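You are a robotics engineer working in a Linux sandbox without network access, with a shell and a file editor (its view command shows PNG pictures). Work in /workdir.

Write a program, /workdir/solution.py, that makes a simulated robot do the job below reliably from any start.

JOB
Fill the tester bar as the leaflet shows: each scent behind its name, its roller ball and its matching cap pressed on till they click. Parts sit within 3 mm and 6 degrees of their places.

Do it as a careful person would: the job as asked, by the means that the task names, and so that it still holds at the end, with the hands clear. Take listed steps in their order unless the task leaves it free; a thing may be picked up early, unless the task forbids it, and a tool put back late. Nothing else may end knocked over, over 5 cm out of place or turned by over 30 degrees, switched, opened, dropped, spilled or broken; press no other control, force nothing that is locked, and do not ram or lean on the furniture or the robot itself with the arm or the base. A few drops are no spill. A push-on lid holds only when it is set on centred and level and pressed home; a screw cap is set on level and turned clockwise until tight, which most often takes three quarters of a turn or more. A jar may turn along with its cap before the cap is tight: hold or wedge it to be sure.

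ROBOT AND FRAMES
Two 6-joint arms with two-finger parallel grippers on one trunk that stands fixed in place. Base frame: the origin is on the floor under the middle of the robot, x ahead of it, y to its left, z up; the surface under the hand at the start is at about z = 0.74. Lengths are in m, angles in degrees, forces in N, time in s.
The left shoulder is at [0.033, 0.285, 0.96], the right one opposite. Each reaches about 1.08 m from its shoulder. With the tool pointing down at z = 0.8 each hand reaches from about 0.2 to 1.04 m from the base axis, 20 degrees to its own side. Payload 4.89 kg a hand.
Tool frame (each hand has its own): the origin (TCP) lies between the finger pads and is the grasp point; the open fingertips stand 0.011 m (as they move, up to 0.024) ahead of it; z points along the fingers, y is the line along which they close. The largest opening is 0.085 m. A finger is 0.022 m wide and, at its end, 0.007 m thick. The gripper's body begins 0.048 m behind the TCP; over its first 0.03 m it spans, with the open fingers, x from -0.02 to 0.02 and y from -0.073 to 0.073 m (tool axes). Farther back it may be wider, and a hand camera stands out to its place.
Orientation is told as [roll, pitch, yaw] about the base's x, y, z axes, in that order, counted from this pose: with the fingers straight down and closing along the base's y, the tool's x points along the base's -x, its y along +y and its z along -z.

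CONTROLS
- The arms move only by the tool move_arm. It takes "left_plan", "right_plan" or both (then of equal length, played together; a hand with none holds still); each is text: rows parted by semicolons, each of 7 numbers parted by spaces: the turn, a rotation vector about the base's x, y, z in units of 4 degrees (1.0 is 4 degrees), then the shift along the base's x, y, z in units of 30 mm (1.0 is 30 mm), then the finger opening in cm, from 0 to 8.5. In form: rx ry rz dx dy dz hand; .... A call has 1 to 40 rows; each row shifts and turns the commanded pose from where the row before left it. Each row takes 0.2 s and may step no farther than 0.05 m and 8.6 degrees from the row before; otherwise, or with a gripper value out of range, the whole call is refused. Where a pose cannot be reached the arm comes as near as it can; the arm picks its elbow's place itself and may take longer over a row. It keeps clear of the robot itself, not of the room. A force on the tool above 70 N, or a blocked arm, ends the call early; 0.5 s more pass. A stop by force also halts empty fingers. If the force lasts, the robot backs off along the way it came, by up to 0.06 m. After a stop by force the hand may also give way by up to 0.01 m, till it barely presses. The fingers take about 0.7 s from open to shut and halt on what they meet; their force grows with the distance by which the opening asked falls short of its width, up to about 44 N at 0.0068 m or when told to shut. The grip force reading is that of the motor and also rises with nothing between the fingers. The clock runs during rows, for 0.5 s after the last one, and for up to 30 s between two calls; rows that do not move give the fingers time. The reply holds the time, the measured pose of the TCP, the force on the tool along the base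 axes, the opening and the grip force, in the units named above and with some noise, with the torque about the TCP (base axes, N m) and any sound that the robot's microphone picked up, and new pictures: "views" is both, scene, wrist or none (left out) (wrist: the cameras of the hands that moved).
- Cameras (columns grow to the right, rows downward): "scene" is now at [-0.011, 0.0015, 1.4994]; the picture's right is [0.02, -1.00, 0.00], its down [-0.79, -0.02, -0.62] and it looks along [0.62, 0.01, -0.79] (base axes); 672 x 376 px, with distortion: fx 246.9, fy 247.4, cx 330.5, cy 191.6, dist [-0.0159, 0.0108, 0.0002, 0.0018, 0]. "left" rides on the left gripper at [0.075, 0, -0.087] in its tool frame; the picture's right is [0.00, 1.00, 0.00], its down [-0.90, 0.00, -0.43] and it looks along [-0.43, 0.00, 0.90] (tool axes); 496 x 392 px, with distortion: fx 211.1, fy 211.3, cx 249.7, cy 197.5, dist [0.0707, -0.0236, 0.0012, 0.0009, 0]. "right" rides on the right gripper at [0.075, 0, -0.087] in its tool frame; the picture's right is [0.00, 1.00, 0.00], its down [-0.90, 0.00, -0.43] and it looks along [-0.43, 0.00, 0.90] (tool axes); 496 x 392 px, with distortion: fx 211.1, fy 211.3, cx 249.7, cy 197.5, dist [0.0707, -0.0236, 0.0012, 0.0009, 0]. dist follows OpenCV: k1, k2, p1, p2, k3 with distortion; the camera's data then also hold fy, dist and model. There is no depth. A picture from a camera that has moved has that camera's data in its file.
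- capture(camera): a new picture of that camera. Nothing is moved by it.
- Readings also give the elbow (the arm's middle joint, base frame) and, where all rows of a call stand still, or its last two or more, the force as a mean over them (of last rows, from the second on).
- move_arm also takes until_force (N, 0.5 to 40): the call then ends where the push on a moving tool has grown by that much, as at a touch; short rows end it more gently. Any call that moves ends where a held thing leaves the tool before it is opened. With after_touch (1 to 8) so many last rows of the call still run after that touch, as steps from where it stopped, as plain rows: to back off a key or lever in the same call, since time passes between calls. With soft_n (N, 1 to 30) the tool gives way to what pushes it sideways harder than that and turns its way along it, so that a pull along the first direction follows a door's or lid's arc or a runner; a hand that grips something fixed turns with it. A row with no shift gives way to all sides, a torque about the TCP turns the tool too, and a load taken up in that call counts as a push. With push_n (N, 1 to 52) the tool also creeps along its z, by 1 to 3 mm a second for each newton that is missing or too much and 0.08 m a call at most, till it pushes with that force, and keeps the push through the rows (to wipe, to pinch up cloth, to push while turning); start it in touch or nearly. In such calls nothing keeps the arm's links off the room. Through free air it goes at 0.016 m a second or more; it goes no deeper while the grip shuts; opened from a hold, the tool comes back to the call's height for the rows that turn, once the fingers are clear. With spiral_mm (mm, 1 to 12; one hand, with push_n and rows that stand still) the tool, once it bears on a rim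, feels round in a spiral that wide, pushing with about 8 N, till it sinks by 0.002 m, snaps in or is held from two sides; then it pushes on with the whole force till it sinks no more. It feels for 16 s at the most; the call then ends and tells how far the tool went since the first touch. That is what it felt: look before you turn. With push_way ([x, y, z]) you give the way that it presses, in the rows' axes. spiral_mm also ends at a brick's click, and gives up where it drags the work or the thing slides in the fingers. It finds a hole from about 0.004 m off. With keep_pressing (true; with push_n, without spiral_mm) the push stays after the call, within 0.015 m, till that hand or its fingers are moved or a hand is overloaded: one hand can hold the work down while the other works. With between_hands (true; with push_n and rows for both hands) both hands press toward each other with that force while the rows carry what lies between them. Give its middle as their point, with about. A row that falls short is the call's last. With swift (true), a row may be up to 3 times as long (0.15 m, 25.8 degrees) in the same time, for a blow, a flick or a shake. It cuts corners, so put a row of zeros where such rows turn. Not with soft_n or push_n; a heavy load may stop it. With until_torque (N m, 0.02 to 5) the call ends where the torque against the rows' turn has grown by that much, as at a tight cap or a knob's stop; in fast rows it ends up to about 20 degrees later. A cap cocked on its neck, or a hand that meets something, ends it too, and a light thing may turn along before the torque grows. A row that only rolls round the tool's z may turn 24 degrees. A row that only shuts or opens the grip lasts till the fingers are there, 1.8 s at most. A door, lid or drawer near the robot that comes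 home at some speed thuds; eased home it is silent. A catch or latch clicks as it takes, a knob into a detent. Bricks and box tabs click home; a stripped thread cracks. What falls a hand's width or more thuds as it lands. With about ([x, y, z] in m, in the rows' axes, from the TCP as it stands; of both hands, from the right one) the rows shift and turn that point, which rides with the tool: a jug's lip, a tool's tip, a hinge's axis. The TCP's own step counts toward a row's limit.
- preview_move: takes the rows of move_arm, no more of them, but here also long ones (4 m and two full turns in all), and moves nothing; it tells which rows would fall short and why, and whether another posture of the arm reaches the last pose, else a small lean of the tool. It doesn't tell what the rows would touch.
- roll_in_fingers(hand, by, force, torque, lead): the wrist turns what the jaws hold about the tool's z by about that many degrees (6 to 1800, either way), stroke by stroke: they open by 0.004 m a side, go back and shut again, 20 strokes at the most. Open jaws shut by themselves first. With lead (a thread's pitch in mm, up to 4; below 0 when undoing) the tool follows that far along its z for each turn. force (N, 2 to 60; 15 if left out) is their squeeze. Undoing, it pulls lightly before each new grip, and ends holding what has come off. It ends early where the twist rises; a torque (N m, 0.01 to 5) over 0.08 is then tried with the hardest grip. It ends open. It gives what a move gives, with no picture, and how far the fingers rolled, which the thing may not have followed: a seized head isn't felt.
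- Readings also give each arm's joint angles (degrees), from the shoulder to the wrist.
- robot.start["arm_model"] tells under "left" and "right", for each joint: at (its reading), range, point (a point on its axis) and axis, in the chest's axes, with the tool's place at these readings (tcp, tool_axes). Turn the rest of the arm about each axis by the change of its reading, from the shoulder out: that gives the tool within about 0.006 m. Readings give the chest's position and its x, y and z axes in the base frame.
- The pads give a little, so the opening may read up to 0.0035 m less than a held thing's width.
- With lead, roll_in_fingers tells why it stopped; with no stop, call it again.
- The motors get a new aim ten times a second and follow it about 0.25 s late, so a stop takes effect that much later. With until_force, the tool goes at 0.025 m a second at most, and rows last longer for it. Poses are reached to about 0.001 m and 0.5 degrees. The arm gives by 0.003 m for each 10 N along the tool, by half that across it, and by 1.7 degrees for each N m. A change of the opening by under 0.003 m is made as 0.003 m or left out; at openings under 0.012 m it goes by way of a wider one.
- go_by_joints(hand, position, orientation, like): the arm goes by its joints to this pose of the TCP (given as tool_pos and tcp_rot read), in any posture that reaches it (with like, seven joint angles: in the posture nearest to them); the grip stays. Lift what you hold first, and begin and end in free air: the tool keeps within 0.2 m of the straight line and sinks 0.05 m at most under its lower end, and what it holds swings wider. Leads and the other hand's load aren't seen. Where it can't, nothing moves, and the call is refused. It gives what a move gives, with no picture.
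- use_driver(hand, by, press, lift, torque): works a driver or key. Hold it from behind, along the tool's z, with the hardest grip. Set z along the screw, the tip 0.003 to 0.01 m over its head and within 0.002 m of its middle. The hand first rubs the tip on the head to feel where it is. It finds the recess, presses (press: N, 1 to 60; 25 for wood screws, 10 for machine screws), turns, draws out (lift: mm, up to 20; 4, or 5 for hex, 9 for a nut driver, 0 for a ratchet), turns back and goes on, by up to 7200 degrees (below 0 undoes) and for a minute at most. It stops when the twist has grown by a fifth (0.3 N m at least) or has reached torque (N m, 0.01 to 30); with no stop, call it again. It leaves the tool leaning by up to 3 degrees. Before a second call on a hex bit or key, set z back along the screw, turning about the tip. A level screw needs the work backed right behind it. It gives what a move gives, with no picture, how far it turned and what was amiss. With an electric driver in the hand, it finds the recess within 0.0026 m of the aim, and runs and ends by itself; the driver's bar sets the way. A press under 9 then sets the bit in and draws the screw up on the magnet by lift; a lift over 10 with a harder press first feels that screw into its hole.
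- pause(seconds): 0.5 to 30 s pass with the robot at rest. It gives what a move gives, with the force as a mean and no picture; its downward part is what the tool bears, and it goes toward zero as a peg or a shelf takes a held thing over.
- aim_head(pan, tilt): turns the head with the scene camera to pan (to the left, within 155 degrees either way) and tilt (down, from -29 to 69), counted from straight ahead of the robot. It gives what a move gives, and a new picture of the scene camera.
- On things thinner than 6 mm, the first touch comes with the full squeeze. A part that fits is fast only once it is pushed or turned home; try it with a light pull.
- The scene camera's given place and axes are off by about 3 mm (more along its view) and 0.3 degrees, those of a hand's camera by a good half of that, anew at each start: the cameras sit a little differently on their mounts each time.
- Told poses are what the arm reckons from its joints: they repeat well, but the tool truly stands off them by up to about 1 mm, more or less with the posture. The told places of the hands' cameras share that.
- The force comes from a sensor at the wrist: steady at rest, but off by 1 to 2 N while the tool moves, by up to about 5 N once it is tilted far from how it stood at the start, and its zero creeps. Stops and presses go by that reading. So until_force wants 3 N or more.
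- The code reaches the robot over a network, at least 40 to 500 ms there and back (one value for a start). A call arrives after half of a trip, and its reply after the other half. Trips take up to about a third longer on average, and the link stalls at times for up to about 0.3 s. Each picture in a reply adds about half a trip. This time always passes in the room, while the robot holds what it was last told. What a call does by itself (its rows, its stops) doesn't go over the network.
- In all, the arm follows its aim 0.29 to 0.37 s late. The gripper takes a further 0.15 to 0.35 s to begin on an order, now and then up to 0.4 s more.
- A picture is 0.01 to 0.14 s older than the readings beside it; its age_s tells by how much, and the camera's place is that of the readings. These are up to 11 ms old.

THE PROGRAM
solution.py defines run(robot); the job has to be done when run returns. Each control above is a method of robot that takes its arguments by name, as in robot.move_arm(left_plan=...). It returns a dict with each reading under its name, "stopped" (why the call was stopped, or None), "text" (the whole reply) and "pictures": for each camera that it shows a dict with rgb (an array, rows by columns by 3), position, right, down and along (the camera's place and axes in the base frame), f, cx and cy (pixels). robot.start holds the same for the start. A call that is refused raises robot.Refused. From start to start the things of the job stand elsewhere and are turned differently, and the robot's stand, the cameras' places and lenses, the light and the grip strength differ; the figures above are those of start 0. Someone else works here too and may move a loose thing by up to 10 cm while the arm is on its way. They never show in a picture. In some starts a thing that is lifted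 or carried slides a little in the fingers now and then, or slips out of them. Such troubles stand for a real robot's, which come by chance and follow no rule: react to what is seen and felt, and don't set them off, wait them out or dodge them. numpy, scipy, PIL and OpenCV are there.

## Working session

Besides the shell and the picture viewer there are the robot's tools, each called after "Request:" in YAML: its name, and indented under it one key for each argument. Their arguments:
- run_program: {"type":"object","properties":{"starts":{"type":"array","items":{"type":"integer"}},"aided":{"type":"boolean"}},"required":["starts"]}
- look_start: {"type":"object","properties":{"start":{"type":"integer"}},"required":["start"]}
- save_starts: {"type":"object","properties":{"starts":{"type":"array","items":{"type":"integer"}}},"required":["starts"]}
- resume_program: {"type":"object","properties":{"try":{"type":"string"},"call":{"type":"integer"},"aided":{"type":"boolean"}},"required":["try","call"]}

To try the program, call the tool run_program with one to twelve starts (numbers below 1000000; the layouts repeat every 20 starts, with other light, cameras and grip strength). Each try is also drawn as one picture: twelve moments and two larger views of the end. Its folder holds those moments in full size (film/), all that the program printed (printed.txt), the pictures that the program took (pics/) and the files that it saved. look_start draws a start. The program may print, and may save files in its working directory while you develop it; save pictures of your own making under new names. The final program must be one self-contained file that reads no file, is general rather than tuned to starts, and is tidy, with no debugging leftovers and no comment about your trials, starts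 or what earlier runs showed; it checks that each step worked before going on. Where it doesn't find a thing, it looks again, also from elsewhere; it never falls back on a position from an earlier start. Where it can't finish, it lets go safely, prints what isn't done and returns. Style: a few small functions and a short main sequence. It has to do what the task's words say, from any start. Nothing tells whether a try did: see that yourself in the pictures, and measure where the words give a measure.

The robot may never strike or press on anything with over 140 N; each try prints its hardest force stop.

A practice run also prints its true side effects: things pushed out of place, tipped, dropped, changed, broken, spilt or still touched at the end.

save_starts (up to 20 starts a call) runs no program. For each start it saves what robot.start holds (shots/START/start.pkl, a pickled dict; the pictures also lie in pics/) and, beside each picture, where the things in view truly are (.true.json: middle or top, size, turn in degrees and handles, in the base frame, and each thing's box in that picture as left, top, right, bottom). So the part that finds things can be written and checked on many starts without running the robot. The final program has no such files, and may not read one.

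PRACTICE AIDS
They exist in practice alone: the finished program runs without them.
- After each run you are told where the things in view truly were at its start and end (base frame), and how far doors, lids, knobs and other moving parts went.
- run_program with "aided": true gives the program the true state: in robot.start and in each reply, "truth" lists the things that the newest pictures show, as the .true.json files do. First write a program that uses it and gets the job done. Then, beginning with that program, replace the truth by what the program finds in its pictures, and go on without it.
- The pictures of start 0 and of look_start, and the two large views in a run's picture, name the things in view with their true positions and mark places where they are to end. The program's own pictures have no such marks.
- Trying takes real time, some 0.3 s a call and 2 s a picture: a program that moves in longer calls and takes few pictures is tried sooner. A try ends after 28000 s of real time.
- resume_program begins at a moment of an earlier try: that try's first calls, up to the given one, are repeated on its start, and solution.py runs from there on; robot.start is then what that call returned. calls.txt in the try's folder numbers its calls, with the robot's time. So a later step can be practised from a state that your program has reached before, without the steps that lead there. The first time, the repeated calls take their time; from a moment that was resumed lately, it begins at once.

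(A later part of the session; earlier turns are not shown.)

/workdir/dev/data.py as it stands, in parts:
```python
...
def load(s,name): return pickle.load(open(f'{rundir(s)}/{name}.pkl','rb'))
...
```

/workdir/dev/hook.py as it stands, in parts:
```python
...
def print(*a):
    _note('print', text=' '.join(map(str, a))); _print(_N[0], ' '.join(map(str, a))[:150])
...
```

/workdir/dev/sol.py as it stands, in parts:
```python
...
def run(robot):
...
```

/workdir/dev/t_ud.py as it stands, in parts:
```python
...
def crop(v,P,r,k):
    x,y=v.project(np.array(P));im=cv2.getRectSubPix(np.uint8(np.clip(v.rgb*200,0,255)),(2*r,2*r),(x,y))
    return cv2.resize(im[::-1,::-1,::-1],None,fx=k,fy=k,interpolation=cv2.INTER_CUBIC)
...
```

```bash
cd /workdir; sed -n 770,1121p solution.py
```

```text
        x, y, _ = abs(carried(inv(self.bar), spot))
        return (x > 0.048 or y > 0.162) and x < 0.42 and y < 0.55 and spot[0] > 0.27

    def locate(self, views):
        """Give each part that is still to do the free place that looks most like it."""
        todo, offers = [part for part in self.parts if not part.done], []
        for part in todo:
            part.pose = spot_card(views) if part.kind is CARD else None
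            for view in views if part.pose is not None else ():
                view.hide(carried(part.pose, CARD.shell))
        for kind, colour in {(part.kind, part.colour) for part in todo if part.kind is not CARD}:
            for score, pose in (spot_rollers(views, self.loose) if kind is ROLLER
                                else spot_coloured(views, kind, colour, self.loose)):
                middle = middle_of(kind, pose)
                misses = sum(missed is kind and norm(middle - place) < 0.01 for missed, place in self.misses)
                score -= 0.3 * norm(middle - self.bar[:3, 3]) + 0.15 * misses
                offers.append(Offer(score, kind, colour, pose))
        for offer in sorted(offers, key=lambda offer: (offer.kind is ROLLER, -offer.worth(offers))):
            for part in todo:
                if (part.pose is None and (part.kind, part.colour) == (offer.kind, offer.colour)
                        and not any(map(offer.within, self.shells()))):
                    part.pose = offer.pose
                    part.upturned = part.kind is CAP and not part.lying and shows_hollow(views, part.pose)

    def shells(self, but=()):
        return [carried(part.pose, part.kind.shell) for part in self.parts
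                if part.pose is not None and part not in but]

    def obstacles(self, part):
        """The things that a hand has to keep clear of while it handles this part, each as points."""
        stack = [part, part.below, part.below and part.below.below]
        return [self.clutter, carried(self.bar, BAR_SHELL)] + self.shells(stack)

    def free_spot(self, part):
        """A place on the table before the bar, with room to both sides, that a leaning hand can reach."""
        spots = lattice(np.arange(0.38, 0.55, 0.01), np.arange(-0.2, 0.21, 0.01), [0])[:, :2]
        spots = spots[(abs(spots[:, 1]) < 0.095) | (spots[:, 0] > 0.485)]
        room = cKDTree(np.vstack(self.obstacles(part))[:, :2] * (1, 0.5)).query(spots * (1, 0.5))[0]
        return np.r_[spots[np.argmax(np.minimum(room, 0.11) - 0.1 * abs(spots[:, 1]))], TABLE]


# ---------------------------------------------------------------- grips

YAWS = range(-165, 166, 15)


@dataclass
class Grip:
    pose: np.ndarray        # of the tool, in the part's frame
    width: float

    @property
    def opening(self):
        return WIDE if self.width > 0.05 else max(self.width + 0.013, 0.026)


def grip_on(part, yaw, lean, pivot, width=None):
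    """The grip with the hand at this yaw and lean, and the pads bearing round the pivot."""
    sin, cos = abs(np.sin(np.radians(lean))), np.cos(np.radians(lean))
    depth = min(0.008, part.kind.radius - 0.002) if part.lying else 0.008
    inset = min(0.011, depth / (2 * sin)) if part.lying and lean else 0.011
    on_pad = np.sign(lean) * (inset - 0.011), 0, TIPS - (depth - inset * sin) / cos
    return Grip(inv(part.pose) @ tool(pivot, yaw, lean) @ inv(frame(on_pad)), width or 2 * part.kind.radius)


def grips_on(part):
    kind = part.kind
    if not part.lying:
        crosswise = heading(part.pose[:3, 0]) + np.array([-90, 90])
        yaws = crosswise if kind is CARD or part.faint else YAWS
        return [grip_on(part, yaw, lean, part.hold) for yaw in yaws for lean in (0, -12, 12, -24, 24)]
    along, across = heading(part.pose[:3, 2]), np.cross(UP, part.pose[:3, 2])
    leans = (0, -10, 10, -20, 20, -30, 30)
    by_sides = [grip_on(part, along + turn, lean, part.middle) for turn in (0, 180) for lean in leans]
    by_ends = [grip_on(part, along + turn, lean, part.middle + aside * across, kind.height)
               for turn in (90, 270) for lean in leans for aside in ((0,) if lean else (0, -0.005, 0.005))]
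    return by_sides if kind is CUP else by_sides + by_ends


def spins(pose):
    return [shifted(pose, STILL, UP * turn) for turn in range(0, 360, 15)]


def travel_height(part):
    return TRAVEL + 0.04 * (part.kind is CARD)


def plan(bench, part, grips, goals):
    """The arm, grip and goal with which the hand keeps clearest, most upright and least turned."""
    def near(pose):
        groups = [points[norm(points[:, :2] - pose[:2, 3], axis=1) < 0.22] for points in bench.obstacles(part)]
        return [points for points in groups if len(points)]

    def cost(arm, pose, opening, groups):
        if pose[2, 2] > -0.635 or not (arm.reaches(pose) and arm.reaches(raised(pose, travel_height(part)))):
            return np.inf
        _, pitch, yaw = angles(pose)
        gaps = np.array([clearance(points, pose, opening) for points in groups])
        crowding = np.exp(-np.minimum(gaps, 0.025) / 0.005).sum() if all(gaps > -0.005) else np.inf
        strain = abs(pitch) / 30 + abs(yaw) / 400 + 5 * opening + 0.1 * (arm is not bench.busy)
        return np.round(5 * crowding + strain, 3)

    here, there = near(part.pose), near(goals[0])
    picks = [(cost(arm, part.pose @ grip.pose, grip.opening, here), arm, grip) for arm in bench.arms for grip in grips]
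    best, least = None, np.inf
    for first, arm, grip in sorted(picks, key=lambda pick: pick[0]):
        for goal in goals if first < least else ():
            total = first + cost(arm, goal @ grip.pose, grip.opening, there)
            if total < least:
                best, least = (arm, grip, goal), total
    if best is None:
        raise Setback("no hand can get at it")
    return best


# ---------------------------------------------------------------- handling

RETRIES = [STILL] + [radius * np.array([np.cos(a), np.sin(a), 0])
                     for radius in (0.001, 0.002) for a in np.radians((0, 180, 60, 240, 120, 300))]


def side_view(arm, part, above):
    """A view of a part from across the way that the hand will come to it."""
    sides = [above @ frame(turn=UP * turn) @ frame((back, 0, 0)) for back in (0.06, 0) for turn in (90, -90)]
    if part.kind is CARD:
        sides = [pose for pose in sides if pose[:3, 0] @ part.pose[:3, 0] < 0]
    sides = [] if part.lying else [pose for pose in sides if arm.reaches(pose)]
    return arm.look_from(min(sides[:2], key=lambda pose: abs(angles(pose)[2]), default=above))


def pick(arm, part, grip):
    """Look at a part from two sides, take hold of it, and return its frame in the tool's."""
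    views = [] if part.faint else [side_view(arm, part, raised(part.pose @ grip.pose))]
    if views and not refit(views, part):
        raise Setback("it is not where it was")
    arm.opening = grip.opening
    arm.travel(shifted(part.pose @ grip.pose, UP * 0.055))
    if views and not refit(views + [arm.look()], part):
        raise Setback("it is not where it was")
    target = part.pose @ grip.pose
    arm.move(shifted(target, UP * 0.045))
    unloaded = arm.push
    if arm.lower(arm.pose[2, 3] - target[2, 3], 8, 0.004) or arm.push > unloaded + 3.5:
        raise Setback("the fingers met something")
    held = inv(grip.pose)
    held[[0, 2], 3] = carried(inv(arm.pose), part.pose[:3, 3])[[0, 2]]
    arm.grip(0)
    if abs(arm.width - grip.width) > 0.002:
        arm.grip(max(grip.opening, arm.width + 0.006))
        raise Setback("the fingers did not get it")
    arm.source = arm.pose
    return held


def carry(arm, part, pose):
    """Bring the held part over a pose of the tool."""
    width = arm.width
    arm.travel(raised(pose, travel_height(part)), travel_height(part))
    if abs(arm.width - width) > 0.002:
        raise Setback("it slipped from the fingers")


def look_at_seat(bench, arm, part):
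    """Bring the held part over its seat, keeping it upright, and see where the bar now stands."""
    over = tool(np.r_[carried(bench.bar, part.seat)[:2], BAR_TOP], 0, angles(arm.pose)[1]) @ frame(-UP * 0.18)
    for shift in ((0, 0, 0), (-0.06, 0, 0), (-0.06, 0.08, 0), (-0.06, -0.08, 0), (0.05, 0, 0.04)):
        station = raised(shifted(over, shift), travel_height(part))
        if arm.reaches(station):
            carry(arm, part, station)
            if bench.sight_bar([arm.look()]):
                return
    raise Setback("the bar is not to be seen")


def push_home(arm, part, held, goal):
    """Lower the held part till it bears, and tell whether it is then in its seat."""
    clicks = arm.clicks
    if not arm.lower((arm.pose @ held)[2, 3] - goal[2, 3] + 0.01, 12):
        raise Setback("it met no seat")
    return arm.clicks > clicks or (arm.pose @ held)[2, 3] < goal[2, 3] + part.kind.short


def insert(arm, part, held, goal):
    """Put the held part in its seat, feeling round if it catches."""
    for offset in RETRIES:
        arm.settle(shifted(goal, offset + UP * (part.kind.entry + 0.012)) @ inv(held), held[:3, 3])
        if push_home(arm, part, held, goal):
            return
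        arm.move(shifted(arm.pose, UP * 0.008))
    raise Setback("it did not go in")


def insert_card(arm, part, held, goal):
    """Slip one corner of the card into the slot, slide it to the slot's end, level the card there and lower it."""
    corner = frame((0, 0.085, 0))

    def stage(along, rise, tilt):
        return goal @ corner @ frame((0, along, CARD.entry + rise), (-tilt, 0, 0)) @ inv(held @ corner)

    for across in (0, 0.001, -0.001, 0.002, -0.002):
        shift = across * goal[:3, 0]
        arm.settle(shifted(stage(-0.007, 0.012, 7), shift), (held @ corner)[:3, 3])
        if not arm.lower(0.02, 6):
            way = [arm.pose] + [shifted(stage(*place), shift) for place in
                                ((0.001, -0.008, 7), (0.0015, -0.008, 3.5), (0.002, -0.008, 0), (0, -0.01, 0))]
            for start, end in itertools.pairwise(way):
                arm.play(rows_between(start, end))
            if push_home(arm, part, held, goal):
                return
            break
        arm.move(shifted(arm.pose, UP * 0.008))
    raise Setback("it did not go in")


def set_down(arm, pose):
    """Lower what the hand holds till it bears on something near this pose of the tool, and let go."""
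    arm.travel(shifted(pose, UP * 0.03), TRAVEL + 0.04)
    arm.lower(0.04, 5)
    arm.let_go()


def press(arm, part, clicks):
    """Press on a part's top with the shut fingers till it clicks."""
    top = carried(part.pose, UP * part.kind.height)
    arm.move(shifted(arm.pose, UP * (top[2] + TIPS + 0.02 - arm.pose[2, 3])))
    arm.move(tool(top + UP * (TIPS + 0.015), angles(arm.pose)[2]))
    arm.grip(0)
    unloaded = arm.push
    arm.lower(0.025, 10)
    for _ in range(10):
        if arm.clicks > clicks:
            return
        if arm.push - unloaded < 50:
            arm.play([(STILL, -UP * 0.0015)] * 2)
    raise Setback("it did not click")


def shift_part(bench, part, grips, goals):
    """Move a part to one of these frames on the table."""
    arm, grip, goal = plan(bench, part, grips, goals)
    set_down(arm, goal @ inv(pick(bench.use(arm), part, grip)))
    part.pose = goal


def lay_down(bench, part, spot):
    """Lay a part on a spot, across the robot's way."""
    goals = [resting(part.kind, spot, toward) for toward in (90, -90)]
    if part.lying:
        shift_part(bench, part, grips_on(part), goals)
    else:
        grips = [grip_on(part, yaw, -40, part.middle) for yaw in YAWS]
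        shift_part(bench, part, grips, [goal @ spin for goal in goals for spin in spins(np.eye(4))])


def stand_up(bench, part):
    """Lay a part in the open, see which end is its top, and stand it on its foot."""
    spot = bench.free_spot(part)
    lay_down(bench, part, spot)
    back, rise = (0.075, 0.13) if part.kind is CAP else (0, 0.085)
    views = [bench.busy.look_from(tool(part.middle - back * toward + UP * rise, heading(toward)))
             for toward in (part.pose[:3, 2], -part.pose[:3, 2])]
    if not refit(views, part):
        raise Setback("it rolled away")
    part.pose = right_way_round(views, part)
    pivot = carried(part.pose, UP * 0.0155) if part.kind is ROLLER else part.hold
    shift_part(bench, part, [grip_on(part, heading(part.pose[:3, 2]), 50, pivot)], spins(frame(spot)))


def fit_in(bench, part):
    """Take a standing part and put it in its seat."""
    seat = bench.bar @ frame(part.seat)
    arm, grip, goal = plan(bench, part, grips_on(part), [seat] if part.kind is CARD else spins(seat))
    goal = inv(bench.bar) @ goal
    held = pick(bench.use(arm), part, grip)
    look_at_seat(bench, arm, part)
    clicks, goal = arm.clicks, bench.bar @ goal
    carry(arm, part, goal @ inv(held))
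    (insert_card if part.kind is CARD else insert)(arm, part, held, goal)
    arm.grip(grip.opening)
    part.pose = goal
    if part.kind.clicks and arm.clicks == clicks:
        press(arm, part, clicks)
    part.done = True


def withdraw(arm):
    """Put back whatever the hand holds, or else set it down where it is, and go up."""
    with suppress(Setback):
        if arm.holds():
            set_down(arm, arm.source)
    with suppress(Setback):
        if arm.holds():
            arm.lower(arm.pose[2, 3] - TABLE, 5, 0.004)
            arm.let_go()
    arm.source = None
    arm.move(raised(arm.pose))


def next_part(parts):
    """The part to do next, in the leaflet's order."""
    ready = [part for part in parts if not part.done and part.tries < 6 and (not part.below or part.below.done)]
    return min(ready, key=lambda part: (KINDS.index(part.kind), part.tries, part.lying), default=None)


def fill(bench):
    stale = True
    while part := next_part(bench.parts):
        try:
            if stale or part.pose is None:
                bench.survey()
                stale, part = False, next_part(bench.parts)
            if part.pose is None:
                raise Setback("it is not to be seen")
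            if part.lying or part.upturned:
                stand_up(bench, part)
            fit_in(bench, part)
        except Setback as setback:
            print(f"{part.name}: {setback}")
            if part.pose is not None:
                bench.misses.append((part.kind, part.middle))
            part.tries, stale = part.tries + 1, True
            withdraw(bench.busy)


def inspect(bench):
    """Look at the filled bar, and strike out the parts that do not show in their seats."""
    arm = bench.busy
    views = [arm.look_from(tool(carried(bench.bar, (-0.06, y, TRAVEL - BAR_TOP)))) for y in (0.1, 0, -0.1)]
    bench.sight_bar(views)
    for part in bench.parts:
        if part.done and part.kind in (CAP, CUP, CARD):
            seat = part.pose
            seen = refit(sorted(views, key=lambda view: -abs(view.pose[1, 3] - seat[1, 3])), part)
            part.done = seen and norm((part.pose - seat)[:3, 3]) < (0.004 if part.kind is CAP else 0.01)


def run(robot):
    bench = Bench(robot)
    try:
        bench.find_bar()
        for arm in bench.arms:
            bench.calibrate(arm)
        fill(bench)
        inspect(bench)
    except (Setback, robot.Refused) as setback:
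        print(f"Stopped: {setback}")
    for arm in bench.arms:
        with suppress(Setback, robot.Refused):
            withdraw(arm)
            arm.park()
    undone = [part.name for part in bench.parts if not part.done]
    print("Not done: " + ", ".join(undone) if undone else "The tester bar is filled.")
```

Request:
run_program:
  starts: [108,100,102,109,101,104]

```text
start 108: the program ran to its end; ended at 1210 s after 645 calls; force stops 0; side effects: none; picture: runs/017_start108/film.png
truly, at the start (base frame, m): tester bar middle [0.605, 0.002, 0.757], turned -90.0 degrees; peony tester bottle middle [0.772, 0.008, 0.773], turned -162.0 degrees; rose tester bottle middle [0.71, 0.198, 0.773], turned 17.0 degrees; fern tester bottle middle [0.851, 0.239, 0.773], turned 63.0 degrees; lilac tester bottle middle [0.927, 0.155, 0.773], turned -141.0 degrees; lagoon tester bottle middle [0.373, 0.147, 0.773], turned 106.0 degrees; honey tester bottle middle [0.479, -0.013, 0.773], turned 26.0 degrees; blotter cup middle [0.747, -0.147, 0.784], turned 107.0 degrees; header card middle [0.763, 0.186, 0.809], turned -90.0 degrees; roller ball middle [0.601, -0.233, 0.757], turned -68.0 degrees; tester cap middle [0.758, -0.055, 0.756], turned -115.0 degrees; roller ball middle [0.619, -0.278, 0.757], turned -68.0 degrees; tester cap middle [0.699, 0.023, 0.756], turned -106.0 degrees; roller ball middle [0.559, -0.251, 0.757], turned -68.0 degrees; tester cap middle [0.706, 0.136, 0.751], turned -133.0 degrees; roller ball middle [0.576, -0.295, 0.757], turned -68.0 degrees
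truly, at the end (base frame, m): tester bar middle [0.605, 0.002, 0.757], turned -90.0 degrees; peony tester bottle middle [0.601, 0.134, 0.783], turned -163.0 degrees; rose tester bottle middle [0.601, 0.09, 0.783], turned 92.0 degrees; fern tester bottle middle [0.601, 0.046, 0.783], turned 49.0 degrees; lilac tester bottle middle [0.601, 0.002, 0.783], turned 11.0 degrees; lagoon tester bottle middle [0.601, -0.043, 0.783], turned -179.0 degrees; honey tester bottle middle [0.602, -0.086, 0.783], turned -50.0 degrees; blotter cup middle [0.607, -0.132, 0.795], turned 32.0 degrees; header card middle [0.641, 0.023, 0.815], turned -90.0 degrees; tester cap middle [0.601, 0.134, 0.822], turned -145.0 degrees; tester cap middle [0.601, 0.09, 0.822], turned 15.0 degrees; tester cap middle [0.601, 0.046, 0.822], turned -103.0 degrees; tester cap middle [0.601, 0.002, 0.822], turned -157.0 degrees; tester cap middle [0.601, -0.043, 0.822], turned -38.0 degrees; tester cap middle [0.602, -0.086, 0.822], turned -77.0 degrees; rose box middle [0.615, 0.625, 0.777], turned -90.0 degrees
The tester bar is filled.

start 100: the program ran to its end; ended at 2385 s after 1357 calls; force stops 0; side effects: none; picture: runs/017_start100/film.png
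truly, at the start (base frame, m): tester bar middle [0.55, -0.015, 0.757], turned -90.0 degrees; peony tester bottle middle [0.428, -0.066, 0.773], turned 170.0 degrees; rose tester bottle middle [0.695, 0.025, 0.773], turned -100.0 degrees; fern tester bottle middle [0.626, 0.289, 0.773], turned 59.0 degrees; lilac tester bottle middle [0.343, 0.166, 0.773], turned 29.0 degrees; lagoon tester bottle middle [0.804, 0.212, 0.773], turned 34.0 degrees; honey tester bottle middle [0.424, -0.017, 0.773], turned -121.0 degrees; blotter cup middle [0.725, -0.273, 0.784], turned -141.0 degrees; header card middle [0.717, 0.172, 0.809], turned -86.0 degrees; roller ball middle [0.629, -0.251, 0.757], turned -67.0 degrees; tester cap middle [0.712, -0.037, 0.751], turned -18.0 degrees; roller ball middle [0.648, -0.295, 0.757], turned -67.0 degrees; tester cap middle [0.651, 0.025, 0.756], turned -87.0 degrees; roller ball middle [0.587, -0.268, 0.757], turned -67.0 degrees; tester cap middle [0.646, 0.14, 0.751], turned -129.0 degrees; roller ball middle [0.606, -0.313, 0.757], turned -67.0 degrees
truly, at the end (base frame, m): tester bar middle [0.55, -0.015, 0.757], turned -90.0 degrees; peony tester bottle middle [0.546, 0.117, 0.783], turned -131.0 degrees; rose tester bottle middle [0.546, 0.073, 0.783], turned -41.0 degrees; fern tester bottle middle [0.546, 0.029, 0.783], turned -136.0 degrees; lilac tester bottle middle [0.546, -0.016, 0.783], turned 104.0 degrees; lagoon tester bottle middle [0.546, -0.06, 0.783], turned 169.0 degrees; honey tester bottle middle [0.546, -0.103, 0.783], turned -46.0 degrees; blotter cup middle [0.551, -0.149, 0.795], turned 144.0 degrees; header card middle [0.586, 0.007, 0.815], turned -90.0 degrees; roller ball middle [0.546, -0.016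, 0.82], turned 8.0 degrees; tester cap middle [0.546, 0.117, 0.822], turned -158.0 degrees; tester cap middle [0.546, 0.073, 0.822], turned 1.0 degrees; tester cap middle [0.546, 0.029, 0.822], turned -118.0 degrees; tester cap middle [0.546, -0.06, 0.822], turned 61.0 degrees; tester cap middle [0.546, -0.103, 0.822], turned -39.0 degrees; clear cover middle [0.585, 0.397, 0.777], turned 0.0 degrees
lagoon roller ball: stopped in row 5 (right hand): the held thing left the tool; the commanded pose is now the measured one
lagoon roller ball: stopped in row 10 (right hand): the held thing left the tool; the commanded pose is now the measured one
peony cap: it is not where it was
lilac cap: stopped in row 12 (right hand): the held thing left the tool; the commanded pose is now the measured one
lilac cap: stopped in row 6 (left hand): the held thing left the tool; the commanded pose is now the measured one
lilac cap: no hand can get at it
lilac cap: the fingers met something
lilac cap: no hand can get at it
lilac cap: the fingers met something
Not done: lilac cap

start 102: the program ran to its end; ended at 1292 s after 675 calls; force stops 0; side effects: none; picture: runs/017_start102/film.png
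truly, at the start (base frame, m): tester bar middle [0.582, -0.17, 0.757], turned -91.0 degrees; peony tester bottle middle [0.709, -0.048, 0.773], turned 0.0 degrees; rose tester bottle middle [0.469, -0.133, 0.773], turned 133.0 degrees; fern tester bottle middle [0.713, 0.088, 0.773], turned 180.0 degrees; lilac tester bottle middle [0.39, -0.025, 0.773], turned -13.0 degrees; lagoon tester bottle middle [0.505, 0.057, 0.773], turned 178.0 degrees; honey tester bottle middle [0.494, 0.148, 0.773], turned 166.0 degrees; blotter cup middle [0.753, -0.219, 0.784], turned -82.0 degrees; header card middle [0.768, 0.034, 0.809], turned -86.0 degrees; roller ball middle [0.626, -0.428, 0.757], turned -105.0 degrees; tester cap middle [0.671, -0.242, 0.756], turned -93.0 degrees; roller ball middle [0.614, -0.474, 0.757], turned -105.0 degrees; tester cap middle [0.708, -0.146, 0.756], turned -122.0 degrees; roller ball middle [0.582, -0.416, 0.757], turned -105.0 degrees; tester cap middle [0.708, -0.004, 0.751], turned -140.0 degrees; roller ball middle [0.569, -0.463, 0.757], turned -105.0 degrees
truly, at the end (base frame, m): tester bar middle [0.582, -0.17, 0.757], turned -91.0 degrees; peony tester bottle middle [0.581, -0.038, 0.783], turned -1.0 degrees; rose tester bottle middle [0.58, -0.082, 0.783], turned -154.0 degrees; fern tester bottle middle [0.58, -0.126, 0.783], turned -106.0 degrees; lilac tester bottle middle [0.579, -0.17, 0.783], turned 61.0 degrees; lagoon tester bottle middle [0.578, -0.214, 0.783], turned -109.0 degrees; honey tester bottle middle [0.577, -0.258, 0.783], turned -119.0 degrees; blotter cup middle [0.582, -0.303, 0.795], turned -157.0 degrees; header card middle [0.619, -0.149, 0.815], turned -91.0 degrees; roller ball middle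 [0.579, -0.17, 0.82], turned -75.0 degrees; tester cap middle [0.581, -0.038, 0.822], turned -20.0 degrees; roller ball middle [0.577, -0.258, 0.82], turned -29.0 degrees; tester cap middle [0.58, -0.082, 0.822], turned -138.0 degrees; roller ball middle [0.58, -0.082, 0.82], turned -15.0 degrees; tester cap middle [0.58, -0.126, 0.822], turned -103.0 degrees; roller ball middle [0.578, -0.214, 0.82], turned -28.0 degrees
The tester bar is filled.

start 109: the program ran to its end; ended at 962 s after 577 calls; force stops 0; side effects: none; picture: runs/017_start109/film.png
truly, at the start (base frame, m): tester bar middle [0.609, -0.035, 0.757], turned -89.0 degrees; peony tester bottle middle [0.449, -0.006, 0.773], turned -138.0 degrees; rose tester bottle middle [0.346, 0.18, 0.773], turned -9.0 degrees; fern tester bottle middle [0.77, -0.055, 0.773], turned 119.0 degrees; lilac tester bottle middle [0.408, 0.167, 0.773], turned 89.0 degrees; lagoon tester bottle middle [0.778, 0.001, 0.773], turned -65.0 degrees; honey tester bottle middle [0.468, 0.102, 0.773], turned -54.0 degrees; blotter cup middle [0.488, -0.351, 0.784], turned 53.0 degrees; header card middle [0.783, 0.209, 0.809], turned -87.0 degrees; roller ball middle [0.688, -0.279, 0.757], turned -102.0 degrees; tester cap middle [0.723, -0.095, 0.756], turned -88.0 degrees; roller ball middle [0.678, -0.325, 0.757], turned -102.0 degrees; tester cap middle [0.715, 0.025, 0.756], turned -85.0 degrees; roller ball middle [0.643, -0.269, 0.757], turned -102.0 degrees; tester cap middle [0.719, 0.272, 0.751], turned 76.0 degrees; roller ball middle [0.633, -0.316, 0.757], turned -102.0 degrees
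truly, at the end (base frame, m): tester bar middle [0.61, -0.035, 0.757], turned -89.0 degrees; peony tester bottle middle [0.603, 0.097, 0.783], turned -136.0 degrees; rose tester bottle middle [0.604, 0.054, 0.783], turned -84.0 degrees; fern tester bottle middle [0.605, 0.01, 0.783], turned 0.0 degrees; lilac tester bottle middle [0.606, -0.034, 0.783], turned 14.0 degrees; lagoon tester bottle middle [0.607, -0.079, 0.783], turned -140.0 degrees; honey tester bottle middle [0.607, -0.122, 0.783], turned -128.0 degrees; blotter cup middle [0.614, -0.168, 0.795], turned -20.0 degrees; header card middle [0.647, -0.012, 0.815], turned -89.0 degrees; tester cap middle [0.603, 0.097, 0.822], turned 123.0 degrees; tester cap middle [0.604, 0.054, 0.822], turned -158.0 degrees; tester cap middle [0.605, 0.01, 0.822], turned 79.0 degrees; tester cap middle [0.606, -0.034, 0.822], turned -153.0 degrees; tester cap middle [0.607, -0.079, 0.822], turned -172.0 degrees; tester cap middle [0.607, -0.122, 0.822], turned -169.0 degrees; rose box middle [0.615, 0.625, 0.777], turned -90.0 degrees
The tester bar is filled.

start 101: the program ran to its end; ended at 975 s after 582 calls; force stops 0; side effects: none; picture: runs/017_start101/film.png
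truly, at the start (base frame, m): tester bar middle [0.548, -0.071, 0.757], turned -91.0 degrees; peony tester bottle middle [0.729, -0.068, 0.773], turned -91.0 degrees; rose tester bottle middle [0.771, -0.003, 0.773], turned 103.0 degrees; fern tester bottle middle [0.439, -0.032, 0.773], turned -78.0 degrees; lilac tester bottle middle [0.54, 0.193, 0.777], turned -77.0 degrees; lagoon tester bottle middle [0.428, -0.134, 0.773], turned -157.0 degrees; honey tester bottle middle [0.424, 0.094, 0.773], turned 44.0 degrees; blotter cup middle [0.356, -0.135, 0.784], turned 119.0 degrees; header card middle [0.751, 0.143, 0.809], turned -104.0 degrees; roller ball middle [0.636, -0.279, 0.757], turned -64.0 degrees; tester cap middle [0.633, -0.156, 0.751], turned -126.0 degrees; roller ball middle [0.656, -0.323, 0.757], turned -64.0 degrees; tester cap middle [0.654, -0.048, 0.756], turned -61.0 degrees; roller ball middle [0.594, -0.299, 0.757], turned -64.0 degrees; tester cap middle [0.655, 0.098, 0.756], turned -97.0 degrees; roller ball middle [0.615, -0.342, 0.757], turned -64.0 degrees
truly, at the end (base frame, m): tester bar middle [0.548, -0.071, 0.757], turned -91.0 degrees; peony tester bottle middle [0.547, 0.061, 0.783], turned -92.0 degrees; rose tester bottle middle [0.546, 0.017, 0.783], turned 176.0 degrees; fern tester bottle middle [0.545, -0.027, 0.783], turned -4.0 degrees; lilac tester bottle middle [0.544, -0.071, 0.783], turned -3.0 degrees; lagoon tester bottle middle [0.543, -0.115, 0.783], turned -83.0 degrees; honey tester bottle middle [0.542, -0.159, 0.783], turned 113.0 degrees; blotter cup middle [0.546, -0.205, 0.795], turned 43.0 degrees; header card middle [0.582, -0.05, 0.815], turned -91.0 degrees; tester cap middle [0.547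, 0.061, 0.822], turned -93.0 degrees; tester cap middle [0.546, 0.017, 0.822], turned 43.0 degrees; tester cap middle [0.545, -0.027, 0.822], turned -3.0 degrees; tester cap middle [0.544, -0.071, 0.822], turned -26.0 degrees; tester cap middle [0.543, -0.115, 0.822], turned -15.0 degrees; tester cap middle [0.542, -0.159, 0.822], turned -76.0 degrees; rose box middle [0.565, 0.575, 0.777], turned -90.0 degrees
The tester bar is filled.

start 104: the program ran to its end; ended at 1283 s after 729 calls; force stops 0; side effects: none; picture: runs/017_start104/film.png
truly, at the start (base frame, m): tester bar middle [0.592, -0.017, 0.757], turned -88.0 degrees; peony tester bottle middle [0.459, 0.049, 0.773], turned -53.0 degrees; rose tester bottle middle [0.451, 0.161, 0.773], turned 121.0 degrees; fern tester bottle middle [0.451, 0.211, 0.773], turned 43.0 degrees; lilac tester bottle middle [0.497, -0.071, 0.773], turned -156.0 degrees; lagoon tester bottle middle [0.759, 0.03, 0.773], turned -1.0 degrees; honey tester bottle middle [0.413, 0.106, 0.773], turned 40.0 degrees; blotter cup middle [0.773, -0.092, 0.784], turned 133.0 degrees; header card middle [0.795, 0.168, 0.809], turned -108.0 degrees; roller ball middle [0.74, -0.237, 0.757], turned -69.0 degrees; tester cap middle [0.689, -0.115, 0.756], turned -112.0 degrees; roller ball middle [0.757, -0.282, 0.757], turned -69.0 degrees; tester cap middle [0.698, -0.001, 0.756], turned -92.0 degrees; roller ball middle [0.697, -0.253, 0.757], turned -69.0 degrees; tester cap middle [0.685, 0.125, 0.751], turned 178.0 degrees; roller ball middle [0.714, -0.298, 0.757], turned -69.0 degrees
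truly, at the end (base frame, m): tester bar middle [0.592, -0.016, 0.757], turned -88.0 degrees; peony tester bottle middle [0.583, 0.115, 0.783], turned -49.0 degrees; rose tester bottle middle [0.585, 0.071, 0.783], turned -12.0 degrees; fern tester bottle middle [0.587, 0.028, 0.783], turned -31.0 degrees; lilac tester bottle middle [0.588, -0.016, 0.783], turned 132.0 degrees; lagoon tester bottle middle [0.59, -0.06, 0.783], turned 152.0 degrees; honey tester bottle middle [0.592, -0.105, 0.783], turned 42.0 degrees; blotter cup middle [0.599, -0.15, 0.795], turned 60.0 degrees; header card middle [0.63, 0.007, 0.815], turned -88.0 degrees; tester cap middle [0.583, 0.115, 0.822], turned 175.0 degrees; tester cap middle [0.585, 0.071, 0.822], turned -120.0 degrees; tester cap middle [0.587, 0.028, 0.822], turned 95.0 degrees; tester cap middle [0.588, -0.016, 0.822], turned 80.0 degrees; tester cap middle [0.59, -0.06, 0.822], turned -144.0 degrees; tester cap middle [0.592, -0.105, 0.822], turned -173.0 degrees; rose box middle [0.615, 0.625, 0.777], turned -90.0 degrees
lagoon bottle: stopped in row 4 (left hand): the held thing left the tool; the commanded pose is now the measured one
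The tester bar is filled.
```

```bash
cd /workdir; ls runs | tail -8; ls runs/017_start100 runs/017_start100/film; ls runs/017_start100/pics | wc -l; cat runs/017_start100/printed.txt; sed -n 1,5p runs/017_start100/calls.txt
```

```text
016_start88
016_start91
017_start100
017_start101
017_start102
017_start104
017_start108
017_start109
runs/017_start100:
calls.txt
film
film.png
pics
printed.txt
solution.py

runs/017_start100/film:
00_0s.png
01_46s.png
02_116s.png
03_220s.png
04_342s.png
05_531s.png
06_809s.png
07_996s.png
08_1230s.png
09_1518s.png
10_2089s.png
11_2385s.png
858
lagoon roller ball: stopped in row 5 (right hand): the held thing left the tool; the commanded pose is now the measured one
lagoon roller ball: stopped in row 10 (right hand): the held thing left the tool; the commanded pose is now the measured one
peony cap: it is not where it was
lilac cap: stopped in row 12 (right hand): the held thing left the tool; the commanded pose is now the measured one
lilac cap: stopped in row 6 (left hand): the held thing left the tool; the commanded pose is now the measured one
lilac cap: no hand can get at it
lilac cap: the fingers met something
lilac cap: no hand can get at it
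lilac cap: the fingers met something
Not done: lilac cap
1 3.0 s move_arm
2 5.8 s move_arm
3 6.2 s capture
4 8.1 s move_arm
5 8.5 s capture
```

View /workdir/runs/017_start100/film.png

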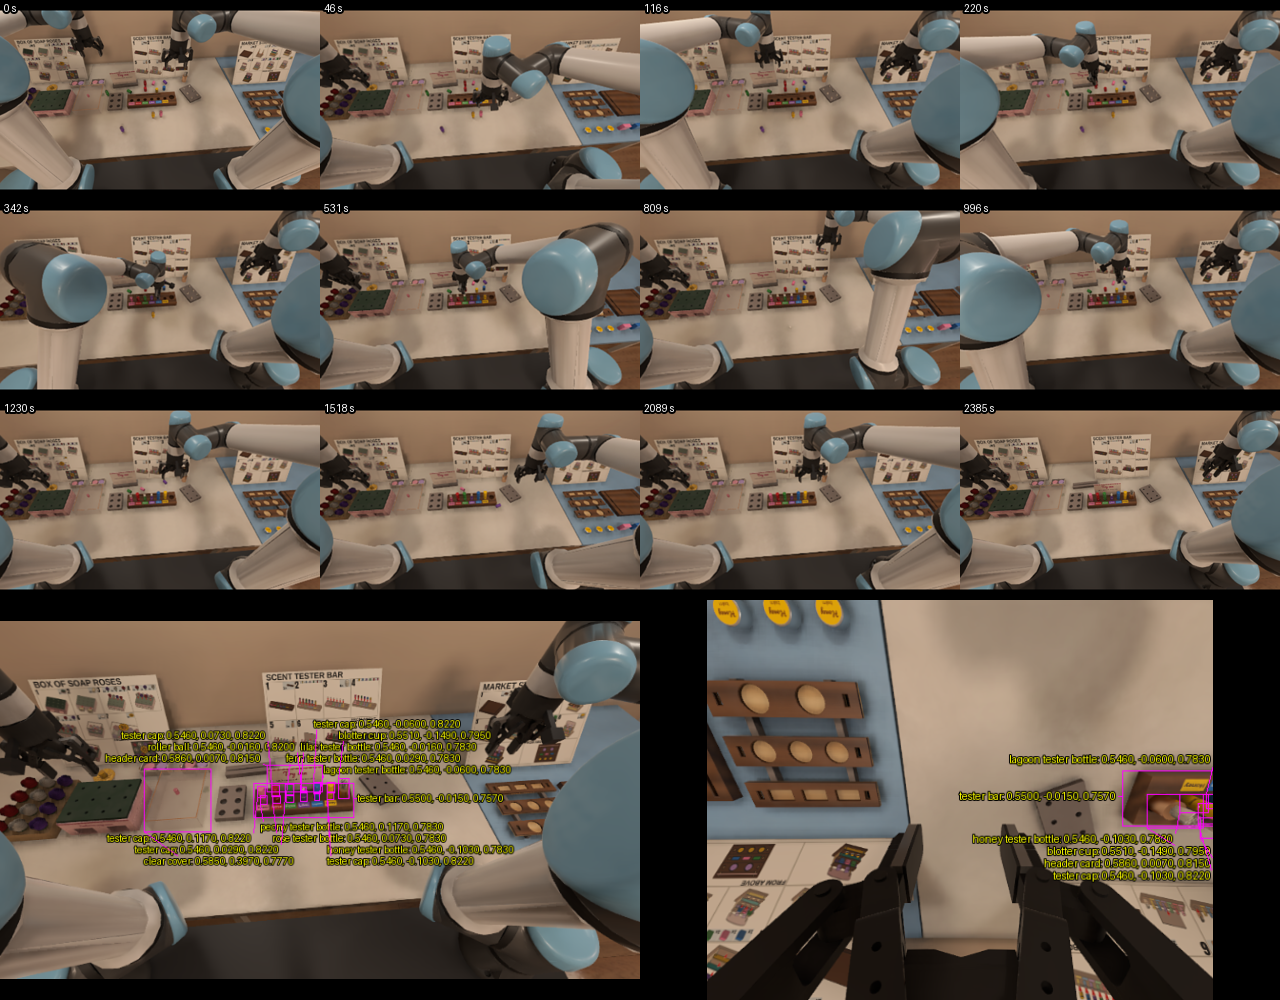

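```bash
cd /workdir; python3 -c "
from PIL import Image
import glob
fs=sorted(glob.glob('runs/017_start100/film/*'))[7:]
ims=[Image.open(f) for f in fs]
print([i.size for i in ims])
W=Image.new('RGB',(2*800,3*400))
for k,i in enumerate(ims):
    w,h=i.size
    W.paste(i.crop((int(w*.2),int(h*.3),int(w*.8),int(h*.83))).resize((800,400),Image.LANCZOS),((k%2)*800,(k//2)*400))
W.save('/tmp/f100.png')
"; ls runs/017_start100/pics | tail -5; cat runs/017_start100/pics/$(ls runs/017_start100/pics | grep json | tail -1) | head -c 800
```

```text
[(640, 400), (640, 400), (640, 400), (640, 400), (640, 400)]
982_left.png
984_left.json
984_left.png
996_left.json
996_left.png
{"position": [0.3787, -0.1508, 0.9673], "right": [-1.0, 0.0024, 0.0021], "down": [0.003, 0.9004, 0.4349], "along": [-0.0009, 0.4349, -0.9004], "f": 211.1, "cx": 249.7, "cy": 197.5, "fy": 211.3, "dist": [0.0707, -0.0236, 0.0012, 0.0009, 0], "model": "radial", "age_s": 0.05}
```

View /tmp/f100.png

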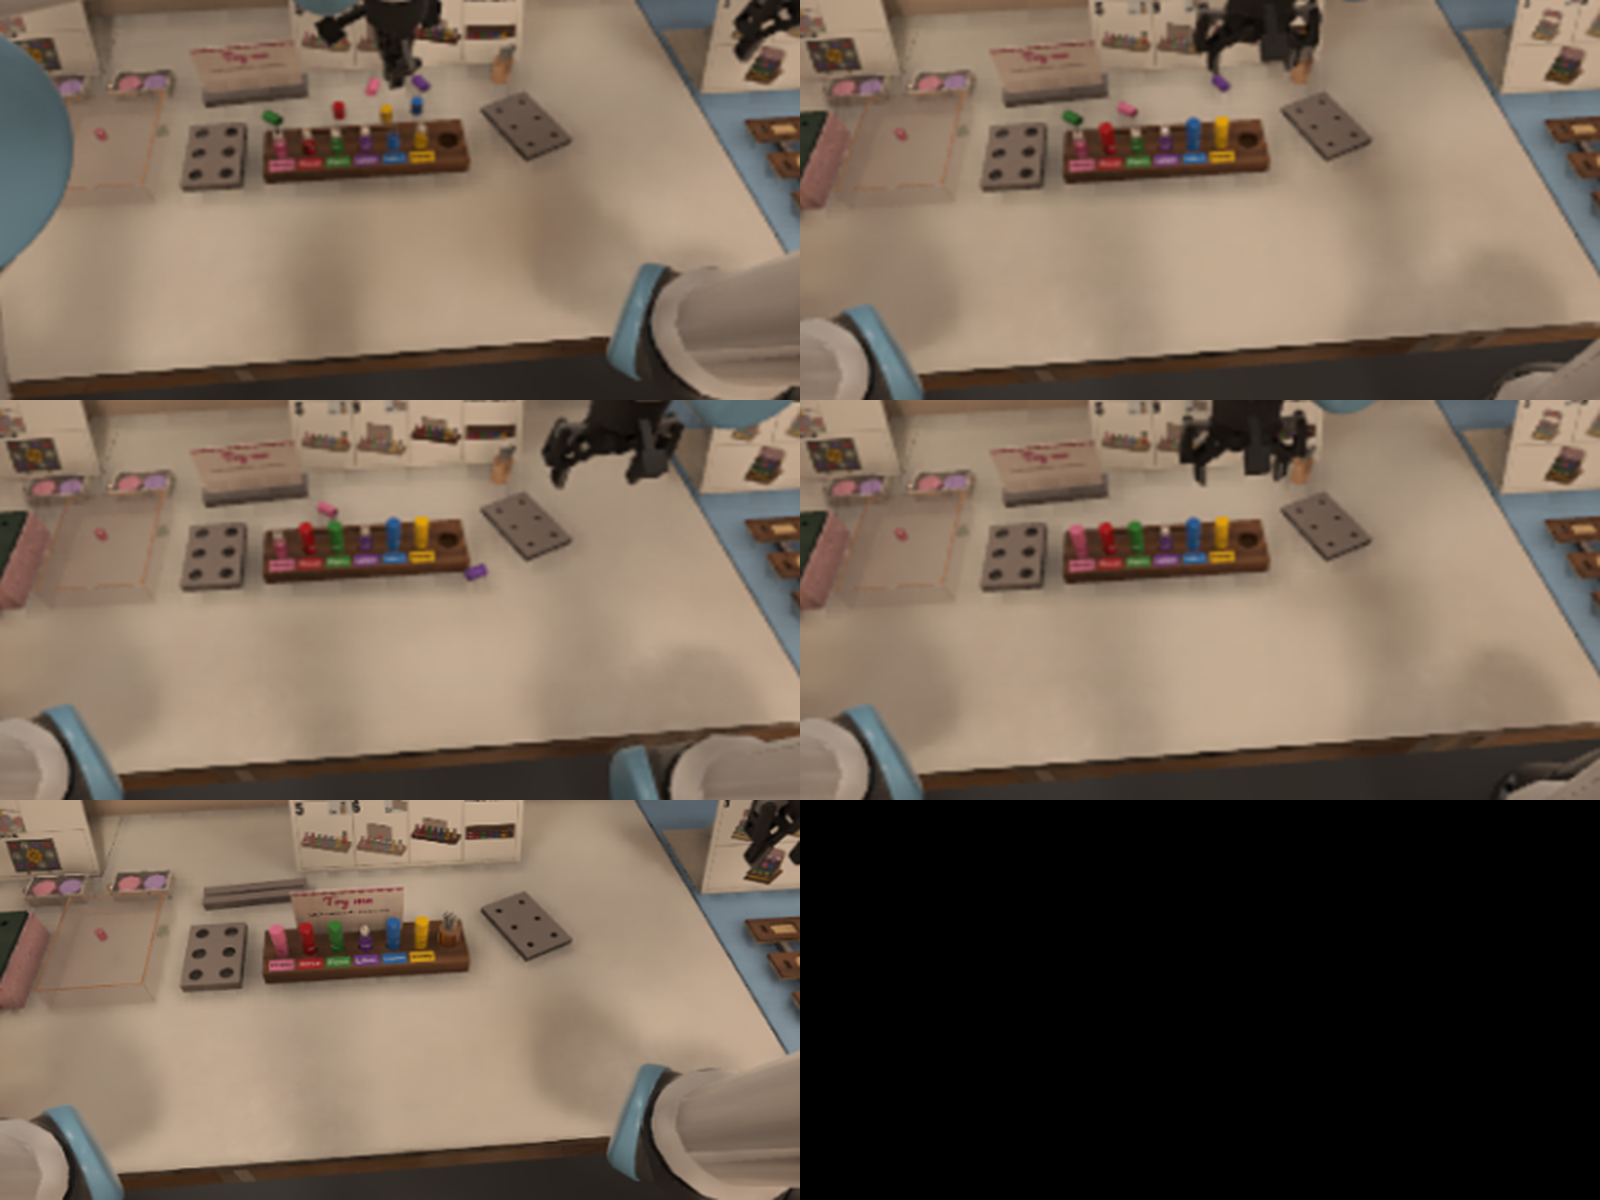

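```bash
cd /workdir; python3 - <<'E'
import glob,json,os
fs=sorted(glob.glob('runs/017_start100/pics/*.json'),key=lambda f:int(os.path.basename(f).split('_')[0]))
calls={int(l.split()[0]):l.split()[1] for l in open('runs/017_start100/calls.txt')}
prev=None;run=[]
for f in fs:
    n=int(os.path.basename(f).split('_')[0]); j=json.load(open(f))
    if n<760: continue
    a=j['along']
    surv=abs(a[0]-0.43)<0.03 or abs(a[0]+0.43)<0.03
    if abs(j['position'][2]-1.087)<0.003: run.append(n); continue
    if run: print('  survey',run[0],run[-1],calls.get(run[0])); run=[]
    print(n,calls.get(n),os.path.basename(f)[:-5],j['position'],[round(x,2) for x in a])
E
```

```text
763 1450.5 763_right [0.3799, -0.1502, 0.968] [0.0, 0.43, -0.9]
767 1456.7 767_right [0.3798, 0.1496, 0.9685] [0.0, -0.43, -0.9]
771 1466.1 771_right [0.3793, 0.0367, 1.0684] [-0.0, -0.41, -0.91]
774 1470.7 774_right [0.3794, 0.0363, 0.9347] [0.0, -0.41, -0.91]
787 1494.3 787_right [0.3806, 0.134, 1.0429] [0.0, -0.42, -0.91]
790 1497.4 790_right [0.3052, -0.0003, 0.9222] [0.43, 0.0, -0.9]
796 1503.8 796_right [0.4712, 0.0284, 1.0428] [0.43, 0.0, -0.9]
815 1525.9 815_right [0.6502, -0.1624, 1.0428] [0.37, 0.21, -0.9]
817 1529.0 817_right [0.6504, -0.1614, 0.9081] [0.37, 0.2, -0.9]
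830 1543.5 830_right [0.381, -0.1512, 0.9684] [-0.0, 0.43, -0.9]
834 1547.7 834_right [0.38, 0.1493, 0.9683] [-0.01, -0.42, -0.91]
837 1552.0 837_right [0.3827, -0.0346, 1.0688] [0.01, 0.41, -0.91]
840 1555.2 840_right [0.3825, -0.0343, 0.9351] [0.0, 0.42, -0.91]
  survey 847 915 1564.3
917 1724.8 917_left [0.6099, -0.0136, 1.0417] [0.27, 0.34, -0.9]
920 1730.3 920_left [0.6128, -0.0139, 0.9074] [0.27, 0.34, -0.9]
933 1761.8 933_left [0.3802, -0.1503, 0.9668] [-0.0, 0.43, -0.9]
937 1771.3 937_left [0.3787, 0.1504, 0.9668] [-0.0, -0.43, -0.9]
941 1777.6 941_left [0.3766, 0.0365, 1.0683] [-0.0, -0.41, -0.91]
944 1784.9 944_left [0.3778, 0.0372, 0.9341] [-0.01, -0.41, -0.91]
955 1800.1 955_left [0.379, 0.1347, 1.0409] [-0.0, -0.43, -0.9]
958 1803.8 958_left [0.3032, 0.0012, 0.9206] [0.43, -0.0, -0.9]
965 1810.7 965_left [0.4709, 0.116, 1.0412] [0.43, 0.0, -0.9]
982 1834.7 982_left [0.416, -0.2141, 1.0416] [0.41, 0.14, -0.9]
984 1837.0 984_left [0.4169, -0.2141, 0.9079] [0.41, 0.14, -0.9]
996 1850.3 996_left [0.3787, -0.1508, 0.9673] [-0.0, 0.43, -0.9]
1000 1853.7 1000_left [0.3789, 0.1491, 0.9667] [-0.0, -0.43, -0.9]
1003 1858.1 1003_left [0.3796, 0.0352, 1.0672] [0.0, -0.42, -0.91]
1007 1862.6 1007_left [0.3801, 0.0347, 0.9338] [-0.01, -0.41, -0.91]
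  survey 1014 1151 1880.3
1154 2066.0 1154_left [0.7552, 0.4973, 1.0338] [-0.25, -0.51, -0.82]
1158 2070.1 1158_left [0.7239, 0.3401, 0.9454] [0.02, 0.01, -1.0]
  survey 1163 1301 2086.4
1304 2268.2 1304_left [0.6597, 0.5142, 1.0271] [0.58, -0.01, -0.82]
1307 2272.3 1307_left [0.6676, 0.5417, 0.8944] [0.54, -0.22, -0.82]
  survey 1313 1380 2295.6
1382 None 1382_right [0.7256, -0.1381, 1.0428] [-0.0, -0.43, -0.9]
1385 None 1385_right [0.6499, -0.2723, 0.9375] [0.43, -0.0, -0.9]
1391 None 1391_right [0.4766, -0.1488, 1.043] [0.43, 0.0, -0.9]
1402 None 1402_left [0.5771, 0.1586, 1.0414] [0.43, 0.03, -0.9]
1405 None 1405_left [0.7086, 0.2452, 1.0158] [0.03, -0.43, -0.9]
1411 None 1411_left [0.5112, 0.007, 1.0809] [0.43, 0.0, -0.9]
1423 None 1423_left [0.4142, 0.0843, 1.0412] [0.43, -0.01, -0.9]
1425 None 1425_left [0.4139, -0.0165, 1.0422] [0.43, 0.01, -0.9]
1427 None 1427_left [0.4131, -0.1155, 1.0417] [0.43, -0.0, -0.9]
```

```bash
cd /workdir; python3 - <<'E'
from PIL import Image, ImageDraw
import glob
ns=[982,984,996,1000,1003,1007,1014,1154,1158,1304,1307,1016]
W=Image.new('RGB',(4*496,3*392))
for k,n in enumerate(ns):
    f=glob.glob(f'runs/017_start100/pics/{n}_*.png')
    if not f: continue
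    i=Image.open(f[0]).convert('RGB'); ImageDraw.Draw(i).text((5,5),str(n),fill=(255,255,0))
    W.paste(i,((k%4)*496,(k//4)*392))
W.save('/tmp/f100b.png')
E
sed -n 975,1016p runs/017_start100/calls.txt | tr '\n' ';'
```

```text
975 1822.8 s capture;976 1824.5 s move_arm;977 1824.8 s capture;978 1828.1 s move_arm;979 1831.6 s move_arm;980 1832.8 s move_arm;981 1833.3 s capture;982 1834.7 s move_arm;983 1835.1 s capture;984 1837.0 s move_arm;985 1837.5 s capture;986 1839.0 s move_arm;987 1839.5 s capture;988 1841.4 s move_arm;989 1841.8 s capture;990 1843.2 s move_arm;991 1843.7 s capture;992 1845.6 s move_arm;993 1846.0 s capture;994 1847.5 s move_arm;995 1847.8 s capture;996 1850.3 s move_arm;997 1851.5 s move_arm;998 1851.9 s capture;999 1853.3 s move_arm;1000 1853.7 s capture;1001 1856.1 s move_arm;1002 1856.4 s capture;1003 1858.1 s move_arm;1004 1858.4 s capture;1005 1860.7 s move_arm;1006 1861.1 s capture;1007 1862.6 s move_arm;1008 1862.9 s capture;1009 1865.2 s move_arm;1010 1865.6 s capture;1011 1867.3 s move_arm;1012 1867.7 s capture;1013 1879.9 s move_arm;1014 1880.3 s capture;1015 1881.7 s move_arm;1016 1882.1 s capture;
```

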